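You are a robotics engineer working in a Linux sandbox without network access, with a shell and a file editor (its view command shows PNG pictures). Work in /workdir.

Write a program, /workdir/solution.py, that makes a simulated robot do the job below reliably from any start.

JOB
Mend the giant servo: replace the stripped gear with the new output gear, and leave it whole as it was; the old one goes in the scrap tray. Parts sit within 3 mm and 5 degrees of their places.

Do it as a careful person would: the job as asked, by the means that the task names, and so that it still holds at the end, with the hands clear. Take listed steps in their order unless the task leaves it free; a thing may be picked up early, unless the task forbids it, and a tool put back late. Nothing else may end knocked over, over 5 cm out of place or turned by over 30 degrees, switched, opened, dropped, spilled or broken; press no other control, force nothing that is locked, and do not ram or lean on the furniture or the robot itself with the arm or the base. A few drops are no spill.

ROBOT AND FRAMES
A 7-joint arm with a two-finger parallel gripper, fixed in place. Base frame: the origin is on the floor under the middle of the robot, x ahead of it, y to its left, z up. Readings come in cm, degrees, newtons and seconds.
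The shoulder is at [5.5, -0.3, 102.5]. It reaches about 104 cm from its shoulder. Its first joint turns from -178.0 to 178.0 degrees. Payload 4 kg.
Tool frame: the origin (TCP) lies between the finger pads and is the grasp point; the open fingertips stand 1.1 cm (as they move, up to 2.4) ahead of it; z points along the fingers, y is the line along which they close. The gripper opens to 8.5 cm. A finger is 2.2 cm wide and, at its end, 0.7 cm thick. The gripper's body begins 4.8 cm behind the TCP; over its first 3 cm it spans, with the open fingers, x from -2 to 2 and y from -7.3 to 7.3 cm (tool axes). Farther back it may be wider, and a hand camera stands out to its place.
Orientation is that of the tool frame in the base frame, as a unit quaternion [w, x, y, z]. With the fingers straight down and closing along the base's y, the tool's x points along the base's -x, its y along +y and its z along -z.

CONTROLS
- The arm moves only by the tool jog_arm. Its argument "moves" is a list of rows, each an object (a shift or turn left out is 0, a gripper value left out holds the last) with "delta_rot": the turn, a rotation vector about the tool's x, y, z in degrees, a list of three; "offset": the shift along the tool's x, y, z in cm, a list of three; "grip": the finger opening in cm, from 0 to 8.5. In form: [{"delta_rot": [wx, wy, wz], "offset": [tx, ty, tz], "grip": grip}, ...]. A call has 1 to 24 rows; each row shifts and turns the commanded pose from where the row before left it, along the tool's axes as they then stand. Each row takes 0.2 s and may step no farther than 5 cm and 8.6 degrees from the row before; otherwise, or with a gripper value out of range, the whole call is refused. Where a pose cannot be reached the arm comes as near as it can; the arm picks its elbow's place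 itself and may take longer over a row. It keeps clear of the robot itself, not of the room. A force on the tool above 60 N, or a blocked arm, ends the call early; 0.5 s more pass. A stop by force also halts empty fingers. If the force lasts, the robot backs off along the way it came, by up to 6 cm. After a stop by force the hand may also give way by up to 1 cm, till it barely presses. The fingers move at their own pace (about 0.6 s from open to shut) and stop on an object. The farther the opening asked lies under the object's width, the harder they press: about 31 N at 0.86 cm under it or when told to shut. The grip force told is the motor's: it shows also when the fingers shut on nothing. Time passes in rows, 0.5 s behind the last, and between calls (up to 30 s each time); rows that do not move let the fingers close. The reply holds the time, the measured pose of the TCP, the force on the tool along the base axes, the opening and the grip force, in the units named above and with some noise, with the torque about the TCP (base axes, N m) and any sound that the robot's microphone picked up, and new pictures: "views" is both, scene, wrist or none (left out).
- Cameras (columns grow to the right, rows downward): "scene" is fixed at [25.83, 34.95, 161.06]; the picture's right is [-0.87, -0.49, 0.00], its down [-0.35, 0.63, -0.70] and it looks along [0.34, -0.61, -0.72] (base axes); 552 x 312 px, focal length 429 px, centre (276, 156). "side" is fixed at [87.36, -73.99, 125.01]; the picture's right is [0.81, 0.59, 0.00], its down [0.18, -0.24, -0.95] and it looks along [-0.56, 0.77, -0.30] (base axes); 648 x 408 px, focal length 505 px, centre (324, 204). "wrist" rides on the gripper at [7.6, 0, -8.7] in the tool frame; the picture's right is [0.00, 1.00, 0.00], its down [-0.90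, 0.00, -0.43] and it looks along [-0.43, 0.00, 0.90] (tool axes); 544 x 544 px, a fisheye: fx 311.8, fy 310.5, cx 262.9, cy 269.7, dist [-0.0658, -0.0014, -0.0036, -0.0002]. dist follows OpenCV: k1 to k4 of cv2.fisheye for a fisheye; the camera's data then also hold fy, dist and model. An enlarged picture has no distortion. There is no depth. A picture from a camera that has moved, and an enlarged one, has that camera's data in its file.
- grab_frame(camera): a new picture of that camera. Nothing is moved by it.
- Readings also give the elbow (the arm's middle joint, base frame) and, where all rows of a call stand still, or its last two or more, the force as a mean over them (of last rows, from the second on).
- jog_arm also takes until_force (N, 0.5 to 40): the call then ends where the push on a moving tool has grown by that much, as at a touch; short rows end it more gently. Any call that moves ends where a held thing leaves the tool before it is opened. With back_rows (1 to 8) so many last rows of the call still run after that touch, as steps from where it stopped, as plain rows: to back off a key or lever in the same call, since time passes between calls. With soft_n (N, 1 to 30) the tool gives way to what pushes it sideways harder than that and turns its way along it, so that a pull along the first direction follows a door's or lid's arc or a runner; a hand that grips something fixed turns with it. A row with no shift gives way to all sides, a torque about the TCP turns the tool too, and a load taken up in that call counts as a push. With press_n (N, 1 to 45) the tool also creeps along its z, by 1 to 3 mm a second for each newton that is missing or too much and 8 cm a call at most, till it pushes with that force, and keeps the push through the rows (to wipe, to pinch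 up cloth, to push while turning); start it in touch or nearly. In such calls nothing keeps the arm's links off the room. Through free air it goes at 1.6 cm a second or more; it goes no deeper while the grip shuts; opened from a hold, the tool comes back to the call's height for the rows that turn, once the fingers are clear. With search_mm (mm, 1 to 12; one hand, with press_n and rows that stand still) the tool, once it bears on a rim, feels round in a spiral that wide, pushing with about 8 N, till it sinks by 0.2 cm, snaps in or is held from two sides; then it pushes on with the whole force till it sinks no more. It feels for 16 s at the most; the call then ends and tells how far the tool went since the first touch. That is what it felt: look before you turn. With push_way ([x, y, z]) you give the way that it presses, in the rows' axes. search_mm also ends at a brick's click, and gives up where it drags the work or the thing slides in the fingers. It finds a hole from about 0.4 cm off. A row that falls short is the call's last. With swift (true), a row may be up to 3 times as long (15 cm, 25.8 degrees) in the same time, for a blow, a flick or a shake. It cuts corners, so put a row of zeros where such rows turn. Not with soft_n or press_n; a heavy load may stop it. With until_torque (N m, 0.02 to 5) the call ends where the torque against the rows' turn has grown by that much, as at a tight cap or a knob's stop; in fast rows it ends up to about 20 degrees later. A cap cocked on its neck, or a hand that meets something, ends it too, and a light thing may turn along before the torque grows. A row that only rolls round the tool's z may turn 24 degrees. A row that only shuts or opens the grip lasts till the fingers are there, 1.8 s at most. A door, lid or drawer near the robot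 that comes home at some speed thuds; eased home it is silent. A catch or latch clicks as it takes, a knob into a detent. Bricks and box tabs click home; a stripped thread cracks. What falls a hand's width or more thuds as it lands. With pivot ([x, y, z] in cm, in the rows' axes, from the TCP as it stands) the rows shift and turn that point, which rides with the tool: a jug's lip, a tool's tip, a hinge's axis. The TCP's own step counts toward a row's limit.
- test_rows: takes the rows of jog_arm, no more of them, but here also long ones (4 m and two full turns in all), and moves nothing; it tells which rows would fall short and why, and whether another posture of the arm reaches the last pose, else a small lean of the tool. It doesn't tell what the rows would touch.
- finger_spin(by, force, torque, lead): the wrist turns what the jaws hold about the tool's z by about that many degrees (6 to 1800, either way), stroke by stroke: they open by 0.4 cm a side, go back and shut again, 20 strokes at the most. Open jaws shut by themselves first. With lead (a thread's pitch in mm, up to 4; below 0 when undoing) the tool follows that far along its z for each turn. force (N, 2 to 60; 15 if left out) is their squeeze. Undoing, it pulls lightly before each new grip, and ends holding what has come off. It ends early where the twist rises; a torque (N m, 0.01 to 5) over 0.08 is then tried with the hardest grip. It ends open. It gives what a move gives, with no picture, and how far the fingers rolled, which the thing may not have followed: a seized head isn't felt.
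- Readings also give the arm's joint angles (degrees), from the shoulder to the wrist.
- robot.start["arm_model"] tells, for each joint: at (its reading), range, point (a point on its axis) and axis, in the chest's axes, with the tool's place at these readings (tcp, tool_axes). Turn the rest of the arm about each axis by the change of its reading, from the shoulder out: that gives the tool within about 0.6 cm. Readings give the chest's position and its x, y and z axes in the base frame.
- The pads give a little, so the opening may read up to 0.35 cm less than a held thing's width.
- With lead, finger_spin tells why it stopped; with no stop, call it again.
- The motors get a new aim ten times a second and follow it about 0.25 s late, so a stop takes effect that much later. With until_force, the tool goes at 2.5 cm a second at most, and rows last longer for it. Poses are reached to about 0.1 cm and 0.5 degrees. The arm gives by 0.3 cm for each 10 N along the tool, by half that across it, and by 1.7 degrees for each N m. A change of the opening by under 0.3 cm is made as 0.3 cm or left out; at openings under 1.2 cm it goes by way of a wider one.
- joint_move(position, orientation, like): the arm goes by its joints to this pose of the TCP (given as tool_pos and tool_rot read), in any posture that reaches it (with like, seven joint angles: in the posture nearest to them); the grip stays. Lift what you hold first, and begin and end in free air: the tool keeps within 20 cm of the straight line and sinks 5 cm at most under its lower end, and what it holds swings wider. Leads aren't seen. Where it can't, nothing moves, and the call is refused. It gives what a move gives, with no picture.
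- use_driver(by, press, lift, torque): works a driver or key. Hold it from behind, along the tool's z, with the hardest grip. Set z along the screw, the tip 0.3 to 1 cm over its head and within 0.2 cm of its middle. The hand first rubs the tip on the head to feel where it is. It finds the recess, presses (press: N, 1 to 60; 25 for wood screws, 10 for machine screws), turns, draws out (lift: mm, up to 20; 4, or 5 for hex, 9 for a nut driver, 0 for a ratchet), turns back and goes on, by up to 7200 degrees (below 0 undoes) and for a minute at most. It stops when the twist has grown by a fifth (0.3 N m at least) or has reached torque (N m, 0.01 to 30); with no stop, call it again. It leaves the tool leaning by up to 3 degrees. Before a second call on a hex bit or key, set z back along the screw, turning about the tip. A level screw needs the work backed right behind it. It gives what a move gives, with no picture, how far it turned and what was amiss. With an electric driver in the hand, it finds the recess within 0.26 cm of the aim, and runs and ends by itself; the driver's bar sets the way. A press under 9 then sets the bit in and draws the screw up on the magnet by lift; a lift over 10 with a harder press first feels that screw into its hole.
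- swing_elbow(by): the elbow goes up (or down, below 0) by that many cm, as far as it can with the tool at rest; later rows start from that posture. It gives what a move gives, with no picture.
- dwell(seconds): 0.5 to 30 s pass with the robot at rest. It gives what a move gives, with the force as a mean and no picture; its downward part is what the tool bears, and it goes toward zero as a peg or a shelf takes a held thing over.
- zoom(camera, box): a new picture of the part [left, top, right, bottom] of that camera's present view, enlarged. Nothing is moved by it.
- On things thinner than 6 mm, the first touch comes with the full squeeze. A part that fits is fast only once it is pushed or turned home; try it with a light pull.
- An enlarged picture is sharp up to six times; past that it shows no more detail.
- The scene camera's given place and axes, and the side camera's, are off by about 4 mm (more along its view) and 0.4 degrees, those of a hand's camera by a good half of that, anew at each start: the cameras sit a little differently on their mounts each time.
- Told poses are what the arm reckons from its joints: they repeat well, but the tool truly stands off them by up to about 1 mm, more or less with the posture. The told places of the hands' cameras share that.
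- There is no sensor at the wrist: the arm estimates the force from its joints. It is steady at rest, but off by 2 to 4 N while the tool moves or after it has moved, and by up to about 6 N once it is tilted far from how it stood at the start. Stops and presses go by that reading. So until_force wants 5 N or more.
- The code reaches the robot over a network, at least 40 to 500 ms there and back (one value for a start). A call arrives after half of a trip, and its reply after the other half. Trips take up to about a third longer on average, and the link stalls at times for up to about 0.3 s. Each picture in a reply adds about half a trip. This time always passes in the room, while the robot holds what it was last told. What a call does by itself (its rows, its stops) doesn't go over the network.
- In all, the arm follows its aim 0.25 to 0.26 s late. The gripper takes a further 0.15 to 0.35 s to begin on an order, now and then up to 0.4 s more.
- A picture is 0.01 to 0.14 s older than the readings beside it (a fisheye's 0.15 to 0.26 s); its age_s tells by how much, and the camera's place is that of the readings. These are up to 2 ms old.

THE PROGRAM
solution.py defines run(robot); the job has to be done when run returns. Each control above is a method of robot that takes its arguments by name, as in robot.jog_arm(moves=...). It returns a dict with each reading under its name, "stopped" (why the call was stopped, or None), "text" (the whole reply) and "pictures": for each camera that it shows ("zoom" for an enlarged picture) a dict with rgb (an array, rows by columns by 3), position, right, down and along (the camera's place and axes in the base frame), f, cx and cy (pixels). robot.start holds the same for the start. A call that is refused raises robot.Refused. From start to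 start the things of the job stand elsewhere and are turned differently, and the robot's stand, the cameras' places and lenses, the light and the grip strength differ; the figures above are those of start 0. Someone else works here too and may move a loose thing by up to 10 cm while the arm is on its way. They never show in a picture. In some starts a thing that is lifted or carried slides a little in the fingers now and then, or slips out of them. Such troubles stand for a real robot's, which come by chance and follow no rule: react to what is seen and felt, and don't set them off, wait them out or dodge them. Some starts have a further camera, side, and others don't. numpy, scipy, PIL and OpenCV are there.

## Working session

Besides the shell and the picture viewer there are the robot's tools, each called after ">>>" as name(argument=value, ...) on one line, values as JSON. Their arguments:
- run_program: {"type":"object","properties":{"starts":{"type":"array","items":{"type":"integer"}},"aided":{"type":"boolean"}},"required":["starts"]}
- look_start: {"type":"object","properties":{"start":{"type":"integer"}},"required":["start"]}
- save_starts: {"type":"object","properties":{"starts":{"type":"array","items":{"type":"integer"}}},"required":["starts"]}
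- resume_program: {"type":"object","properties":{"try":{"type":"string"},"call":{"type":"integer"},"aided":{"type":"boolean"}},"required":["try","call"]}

Start 0 reads:
t: 0.0
tool_pos: [24.11, -28.9, 111.47]
tool_rot: [0.0, 0.001, 1.0, 0.0]
ft_force: [0.0, 0.0, 0.0]
wrist_torque: [0.0, 0.0, 0.0]
finger_gap: 8.51
grip_force: 0.1
joint angles: [-57.9, 3.7, 0.3, 90.0, 0.0, 86.2, -121.9]
elbow: [7.0, -2.58, 144.49]
chest position: [-0.01, 0.01, 102.49]
chest axes: [[1.0, -0.0002, 0.0], [0.0002, 1.0, 0.0], [0.0, 0.0, 1.0]]
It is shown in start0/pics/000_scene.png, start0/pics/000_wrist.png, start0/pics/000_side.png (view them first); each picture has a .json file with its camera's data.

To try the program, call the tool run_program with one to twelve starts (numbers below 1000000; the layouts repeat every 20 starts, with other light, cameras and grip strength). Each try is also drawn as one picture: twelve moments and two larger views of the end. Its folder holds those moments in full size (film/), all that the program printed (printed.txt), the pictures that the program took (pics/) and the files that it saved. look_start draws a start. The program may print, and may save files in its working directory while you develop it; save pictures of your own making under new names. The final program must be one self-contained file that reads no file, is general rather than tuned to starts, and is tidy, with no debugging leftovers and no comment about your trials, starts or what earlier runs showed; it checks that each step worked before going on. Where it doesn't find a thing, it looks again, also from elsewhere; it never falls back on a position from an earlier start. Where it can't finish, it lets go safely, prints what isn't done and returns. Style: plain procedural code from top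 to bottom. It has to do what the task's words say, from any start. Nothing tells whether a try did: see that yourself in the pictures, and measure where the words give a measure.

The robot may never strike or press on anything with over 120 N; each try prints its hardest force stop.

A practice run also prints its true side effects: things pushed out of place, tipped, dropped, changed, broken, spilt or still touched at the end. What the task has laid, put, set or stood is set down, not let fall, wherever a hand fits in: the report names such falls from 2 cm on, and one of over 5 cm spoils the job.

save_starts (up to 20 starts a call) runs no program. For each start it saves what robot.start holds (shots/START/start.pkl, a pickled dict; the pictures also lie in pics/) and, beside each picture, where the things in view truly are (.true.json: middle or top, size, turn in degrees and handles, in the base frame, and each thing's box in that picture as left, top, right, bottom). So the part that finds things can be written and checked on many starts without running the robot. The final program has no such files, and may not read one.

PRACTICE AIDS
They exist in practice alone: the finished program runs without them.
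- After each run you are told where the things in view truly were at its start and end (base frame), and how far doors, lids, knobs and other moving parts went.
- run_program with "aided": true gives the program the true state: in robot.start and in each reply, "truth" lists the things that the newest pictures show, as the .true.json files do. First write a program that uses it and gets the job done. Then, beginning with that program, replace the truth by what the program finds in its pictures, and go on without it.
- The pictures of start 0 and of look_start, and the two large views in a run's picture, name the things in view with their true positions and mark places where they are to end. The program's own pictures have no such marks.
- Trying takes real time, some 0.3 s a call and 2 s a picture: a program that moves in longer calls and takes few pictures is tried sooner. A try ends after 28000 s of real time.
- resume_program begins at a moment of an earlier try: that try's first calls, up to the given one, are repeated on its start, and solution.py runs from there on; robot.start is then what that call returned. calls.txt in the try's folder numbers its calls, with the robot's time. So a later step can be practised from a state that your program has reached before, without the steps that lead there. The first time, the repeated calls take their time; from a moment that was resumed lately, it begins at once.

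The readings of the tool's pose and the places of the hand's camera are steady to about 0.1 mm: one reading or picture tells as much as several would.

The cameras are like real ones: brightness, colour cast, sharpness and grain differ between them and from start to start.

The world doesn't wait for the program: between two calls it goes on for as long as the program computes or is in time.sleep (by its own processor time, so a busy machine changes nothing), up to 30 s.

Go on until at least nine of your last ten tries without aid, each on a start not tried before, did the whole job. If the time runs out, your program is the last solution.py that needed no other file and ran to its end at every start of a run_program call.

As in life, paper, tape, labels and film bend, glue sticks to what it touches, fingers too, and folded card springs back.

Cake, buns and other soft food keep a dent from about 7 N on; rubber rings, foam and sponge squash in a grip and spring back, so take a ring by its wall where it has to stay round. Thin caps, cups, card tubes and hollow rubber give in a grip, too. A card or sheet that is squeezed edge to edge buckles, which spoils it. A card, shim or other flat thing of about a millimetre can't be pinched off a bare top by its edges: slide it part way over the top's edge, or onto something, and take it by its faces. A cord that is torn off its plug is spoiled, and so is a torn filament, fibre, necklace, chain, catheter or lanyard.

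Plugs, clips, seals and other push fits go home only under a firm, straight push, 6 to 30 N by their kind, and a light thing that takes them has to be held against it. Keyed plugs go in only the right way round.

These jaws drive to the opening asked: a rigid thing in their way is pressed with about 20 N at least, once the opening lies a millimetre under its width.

```bash
cd /workdir; ls -laR . | head -50; cat start0/pics/*.json
```

```text
.:
total 16
drwxr-xr-x  4 agent agent 4096 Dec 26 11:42 .
drwxr-xr-x 22 root  root  4096 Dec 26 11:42 ..
drwxr-xr-x  2 agent agent 4096 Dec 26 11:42 pics
drwxr-xr-x  3 agent agent 4096 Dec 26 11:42 start0

./pics:
total 8
drwxr-xr-x 2 agent agent 4096 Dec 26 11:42 .
drwxr-xr-x 4 agent agent 4096 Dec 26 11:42 ..

./start0:
total 12
drwxr-xr-x 3 agent agent 4096 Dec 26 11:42 .
drwxr-xr-x 4 agent agent 4096 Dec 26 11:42 ..
drwxr-xr-x 2 agent agent 4096 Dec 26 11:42 pics

./start0/pics:
total 1096
drwxr-xr-x 2 agent agent   4096 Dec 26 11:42 .
drwxr-xr-x 3 agent agent   4096 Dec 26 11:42 ..
-rw-r--r-- 1 agent agent    197 Jan  1  1970 000_scene.json
-rw-r--r-- 1 agent agent 308903 Jan  1  1970 000_scene.png
-rw-r--r-- 1 agent agent    194 Jan  1  1970 000_side.json
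-rw-r--r-- 1 agent agent 398197 Jan  1  1970 000_side.png
-rw-r--r-- 1 agent agent    271 Jan  1  1970 000_wrist.json
-rw-r--r-- 1 agent agent 387503 Jan  1  1970 000_wrist.png
{"position": [25.83, 34.95, 161.06], "right": [-0.8739, -0.4861, 0.0], "down": [-0.3485, 0.6265, -0.6972], "along": [0.3389, -0.6093, -0.7169], "f": 428.6, "cx": 276.0, "cy": 156.0, "age_s": 0.107}{"position": [87.36, -73.99, 125.01], "right": [0.81, 0.5864, 0.0], "down": [0.1769, -0.2443, -0.9534], "along": [-0.5591, 0.7723, -0.3016], "f": 505.4, "cx": 324.0, "cy": 204.0, "age_s": 0.115}{"position": [16.53, -28.82, 120.29], "right": [0.0005, 1.0, -0.0009], "down": [0.9026, -0.0, 0.4305], "along": [0.4305, -0.001, -0.9026], "f": 311.8, "cx": 262.9, "cy": 269.7, "fy": 310.5, "dist": [-0.0658, -0.0014, -0.0036, -0.0002], "model": "fisheye", "age_s": 0.206}
```

View /workdir/start0/pics/000_scene.png

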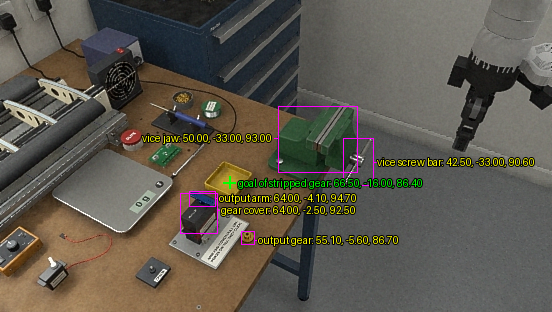

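View /workdir/start0/pics/000_wrist.png

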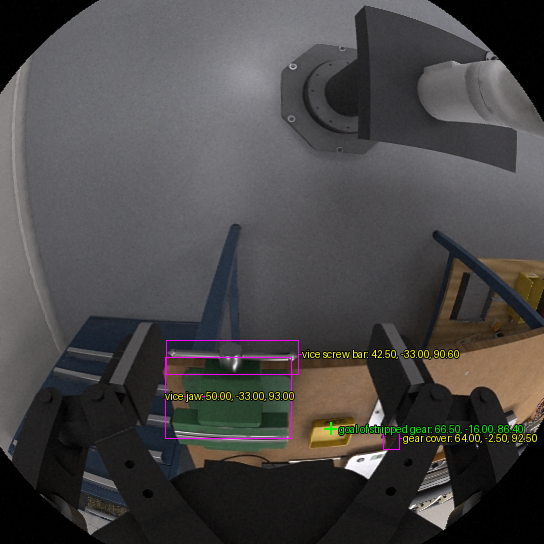

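View /workdir/start0/pics/000_side.png

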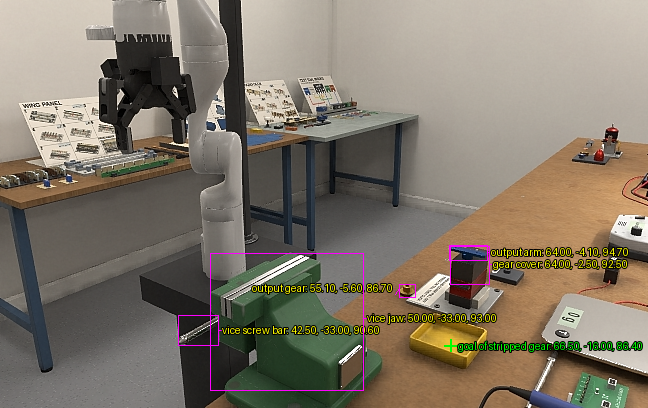

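>>> save_starts(starts=[0,1,2,3,4,5,6,7,8,9,10,11,12,13,14,15,16,17,18,19])

```text
shots/0: start.pkl, pics/000_scene.true.json, pics/000_wrist.true.json, pics/000_side.true.json
shots/1: start.pkl, pics/000_scene.true.json, pics/000_wrist.true.json, pics/000_side.true.json
shots/2: start.pkl, pics/000_scene.true.json, pics/000_wrist.true.json, pics/000_side.true.json
shots/3: start.pkl, pics/000_scene.true.json, pics/000_wrist.true.json, pics/000_side.true.json
shots/4: start.pkl, pics/000_scene.true.json, pics/000_wrist.true.json, pics/000_side.true.json
shots/5: start.pkl, pics/000_scene.true.json, pics/000_wrist.true.json, pics/000_side.true.json
shots/6: start.pkl, pics/000_scene.true.json, pics/000_wrist.true.json, pics/000_side.true.json
shots/7: start.pkl, pics/000_scene.true.json, pics/000_wrist.true.json, pics/000_side.true.json
shots/8: start.pkl, pics/000_scene.true.json, pics/000_wrist.true.json, pics/000_side.true.json
shots/9: start.pkl, pics/000_scene.true.json, pics/000_wrist.true.json, pics/000_side.true.json
shots/10: start.pkl, pics/000_scene.true.json, pics/000_wrist.true.json, pics/000_side.true.json
shots/11: start.pkl, pics/000_scene.true.json, pics/000_wrist.true.json, pics/000_side.true.json
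shots/12: start.pkl, pics/000_scene.true.json, pics/000_wrist.true.json, pics/000_side.true.json
shots/13: start.pkl, pics/000_scene.true.json, pics/000_wrist.true.json, pics/000_side.true.json
shots/14: start.pkl, pics/000_scene.true.json, pics/000_wrist.true.json, pics/000_side.true.json
shots/15: start.pkl, pics/000_scene.true.json, pics/000_wrist.true.json, pics/000_side.true.json
shots/16: start.pkl, pics/000_scene.true.json, pics/000_wrist.true.json, pics/000_side.true.json
shots/17: start.pkl, pics/000_scene.true.json, pics/000_wrist.true.json, pics/000_side.true.json
shots/18: start.pkl, pics/000_scene.true.json, pics/000_wrist.true.json, pics/000_side.true.json
shots/19: start.pkl, pics/000_scene.true.json, pics/000_wrist.true.json, pics/000_side.true.json
```

```bash
cd /workdir; ls -R shots | head -30; nproc; free -g; python3 -c "import cv2,scipy,numpy,sys;print(cv2.__version__,scipy.__version__,numpy.__version__,sys.version)"; pip list 2>/dev/null
```

```text
shots:
0
1
10
11
12
13
14
15
16
17
18
19
2
3
4
5
6
7
8
9

shots/0:
pics
start.pkl

shots/0/pics:
000_scene.json
000_scene.png
000_scene.true.json
2
               total        used        free      shared  buff/cache   available
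Mem:               3           0           3           0           0           3
Swap:              0           0           0
4.12.0 1.16.1 2.3.5 3.13.15 (main, Aug  5 2026, 12:25:43) [GCC 15.3.0]
```

```bash
cd /workdir; cat shots/0/pics/*.true.json; echo; python3 -c "
import pickle
s=pickle.load(open('shots/0/start.pkl','rb'))
for k,v in s.items():
    if k!='pictures': print(k, v)
    else:
        for c,p in v.items(): print(c,{a:(b if a!='rgb' else b.shape) for a,b in p.items()})
"; ls shots/*/pics | grep side.png | wc -l
```

```text
{"time_s": 0.0, "things": [{"name": "output gear", "centre": [55.1, -5.6, 86.7], "size": [2.4, 2.4, 1.4], "yaw": 136.0, "tilt": 0, "foot_top_z": [86.0, 87.4], "box": [241, 231, 254, 244]}, {"name": "gear cover", "centre": [64.0, -2.5, 92.5], "size": [6.8, 3.4, 3.0], "yaw": -90.0, "tilt": 0, "foot_top_z": [91.0, 94.1], "box": [180, 193, 217, 233]}, {"name": "output arm", "centre": [64.0, -4.1, 94.7], "size": [1.6, 5.6, 1.3], "yaw": -90.0, "tilt": 0, "foot_top_z": [94.1, 95.4], "box": [189, 191, 215, 206]}, {"name": "scrap tray", "top": [66.5, -16.0, 86.4], "size": [7.2, 7.2], "yaw": -90.0}, {"name": "vice screw bar", "centre": [42.5, -33.0, 90.6], "handles": [[42.3, -33.0, 90.6]], "moves": "turns", "axis": [-1.0, 0.0, 0.0], "pivot": [44.1, -33.0, 90.6], "now": 0.0, "shut_open": [0.0, -200.0], "box": [343, 138, 373, 185]}, {"name": "vice jaw", "centre": [50.0, -33.0, 93.0], "moves": "slides", "axis": [-1.0, 0.0, 0.0], "now": 0.0, "shut_open": [0.0, 8.0], "box": [278, 106, 357, 172]}]}{"time_s": 0.0, "things": [{"name": "output gear", "centre": [55.1, -5.6, 86.7], "size": [2.4, 2.4, 1.4], "yaw": 136.0, "tilt": 0, "foot_top_z": [86.0, 87.4], "box": [399, 284, 415, 297]}, {"name": "gear cover", "centre": [64.0, -2.5, 92.5], "size": [6.8, 3.4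, 3.0], "yaw": -90.0, "tilt": 0, "foot_top_z": [91.0, 94.1], "box": [450, 246, 489, 284]}, {"name": "output arm", "centre": [64.0, -4.1, 94.7], "size": [1.6, 5.6, 1.3], "yaw": -90.0, "tilt": 0, "foot_top_z": [94.1, 95.4], "box": [449, 245, 487, 260]}, {"name": "scrap tray", "top": [66.5, -16.0, 86.4], "size": [7.2, 7.2], "yaw": -90.0}, {"name": "vice screw bar", "centre": [42.5, -33.0, 90.6], "handles": [[42.3, -33.0, 90.6]], "moves": "turns", "axis": [-1.0, 0.0, 0.0], "pivot": [44.1, -33.0, 90.6], "now": 0.0, "shut_open": [0.0, -200.0], "box": [178, 315, 218, 345]}, {"name": "vice jaw", "centre": [50.0, -33.0, 93.0], "moves": "slides", "axis": [-1.0, 0.0, 0.0], "now": 0.0, "shut_open": [0.0, 8.0], "box": [210, 253, 363, 390]}]}{"time_s": 0.0, "things": [{"name": "output gear", "centre": [55.1, -5.6, 86.7], "size": [2.4, 2.4, 1.4], "yaw": 136.0, "tilt": 0, "foot_top_z": [86.0, 87.4]}, {"name": "gear cover", "centre": [64.0, -2.5, 92.5], "size": [6.8, 3.4, 3.0], "yaw": -90.0, "tilt": 0, "foot_top_z": [91.0, 94.1], "box": [383, 429, 399, 449]}, {"name": "output arm", "centre": [64.0, -4.1, 94.7], "size": [1.6, 5.6, 1.3], "yaw": -90.0, "tilt": 0, "foot_top_z": [94.1, 95.4]}, {"name": "scrap tray", "top": [66.5, -16.0, 86.4], "size": [7.2, 7.2], "yaw": -90.0}, {"name": "vice screw bar", "centre": [42.5, -33.0, 90.6], "handles": [[42.3, -33.0, 90.6]], "moves": "turns", "axis": [-1.0, 0.0, 0.0], "pivot": [44.1, -33.0, 90.6], "now": 0.0, "shut_open": [0.0, -200.0], "box": [166, 340, 298, 374]}, {"name": "vice jaw", "centre": [50.0, -33.0, 93.0], "moves": "slides", "axis": [-1.0, 0.0, 0.0], "now": 0.0, "shut_open": [0.0, 8.0], "box": [165, 357, 291, 438]}]}
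stopped None
text t: 0.0
tool_pos: [24.11, -28.9, 111.47]
tool_rot: [0.0, 0.001, 1.0, 0.0]
ft_force: [0.0, 0.0, 0.0]
wrist_torque: [0.0, 0.0, 0.0]
finger_gap: 8.51
grip_force: 0.1
joint angles: [-57.9, 3.7, 0.3, 90.0, 0.0, 86.2, -121.9]
elbow: [7.0, -2.58, 144.49]
chest position: [-0.01, 0.01, 102.49]
chest axes: [[1.0, -0.0002, 0.0], [0.0002, 1.0, 0.0], [0.0, 0.0, 1.0]]
t 0.0
tool_pos [24.11, -28.9, 111.47]
tool_rot [0.0, 0.001, 1.0, 0.0]
ft_force [0.0, 0.0, 0.0]
wrist_torque [0.0, 0.0, 0.0]
finger_gap 8.51
grip_force 0.1
joint angles [-57.9, 3.7, 0.3, 90.0, 0.0, 86.2, -121.9]
elbow [7.0, -2.58, 144.49]
chest position [-0.01, 0.01, 102.49]
chest axes [[1.0, -0.0002, 0.0], [0.0002, 1.0, 0.0], [0.0, 0.0, 1.0]]
scene {'position': array([ 25.83,  34.95, 161.06]), 'right': array([-0.8739, -0.4861,  0.    ]), 'down': array([-0.3485,  0.6265, -0.6972]), 'along': array([ 0.3389, -0.6093, -0.7169]), 'f': 428.6, 'cx': 276.0, 'cy': 156.0, 'age_s': 0.107, 'rgb': (312, 552, 3)}
wrist {'position': array([ 16.53, -28.82, 120.29]), 'right': array([ 5.e-04,  1.e+00, -9.e-04]), 'down': array([ 0.9026, -0.    ,  0.4305]), 'along': array([ 0.4305, -0.001 , -0.9026]), 'f': 311.8, 'cx': 262.9, 'cy': 269.7, 'fy': 310.5, 'dist': array([-0.0658, -0.0014, -0.0036, -0.0002]), 'model': 'fisheye', 'age_s': 0.206, 'rgb': (544, 544, 3)}
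side {'position': array([ 87.36, -73.99, 125.01]), 'right': array([0.81  , 0.5864, 0.    ]), 'down': array([ 0.1769, -0.2443, -0.9534]), 'along': array([-0.5591,  0.7723, -0.3016]), 'f': 505.4, 'cx': 324.0, 'cy': 204.0, 'age_s': 0.115, 'rgb': (408, 648, 3)}
arm_model {'at': [-57.94, 3.69, 0.26, 90.02, -0.04, 86.25, -121.86], 'range': [[-175.0, 175.0], [-126.0, 126.0], [-175.0, 175.0], [2.0, 145.0], [-175.0, 175.0], [-117.0, 117.0], [-175.0, 175.0]], 'point': [[6.0, 0.0, -12.84], [5.54, -0.29, 0.0], [5.72, -1.77, 20.99], [6.98, -2.58, 41.99], [18.49, -19.93, 40.64], [24.07, -28.9, 39.95], [24.1, -28.9, 23.2]], 'axis': [[0.0, 0.0, 1.0], [0.8475, 0.5308, 0.0], [-0.0342, 0.0546, -0.9979], [0.8499, 0.527, -0.0003], [-0.5258, 0.8481, 0.0648], [0.8499, 0.5269, 0.0003], [-0.0006, 0.0004, 1.0]], 'slides': [False, False, False, False, False, False, False], 'tcp': [24.11, -28.9, 9.0], 'tool_axes': [[-1.0, 0.0011, -0.0006], [0.0011, 1.0, -0.0004], [0.0006, -0.0004, -1.0]]}
20
```

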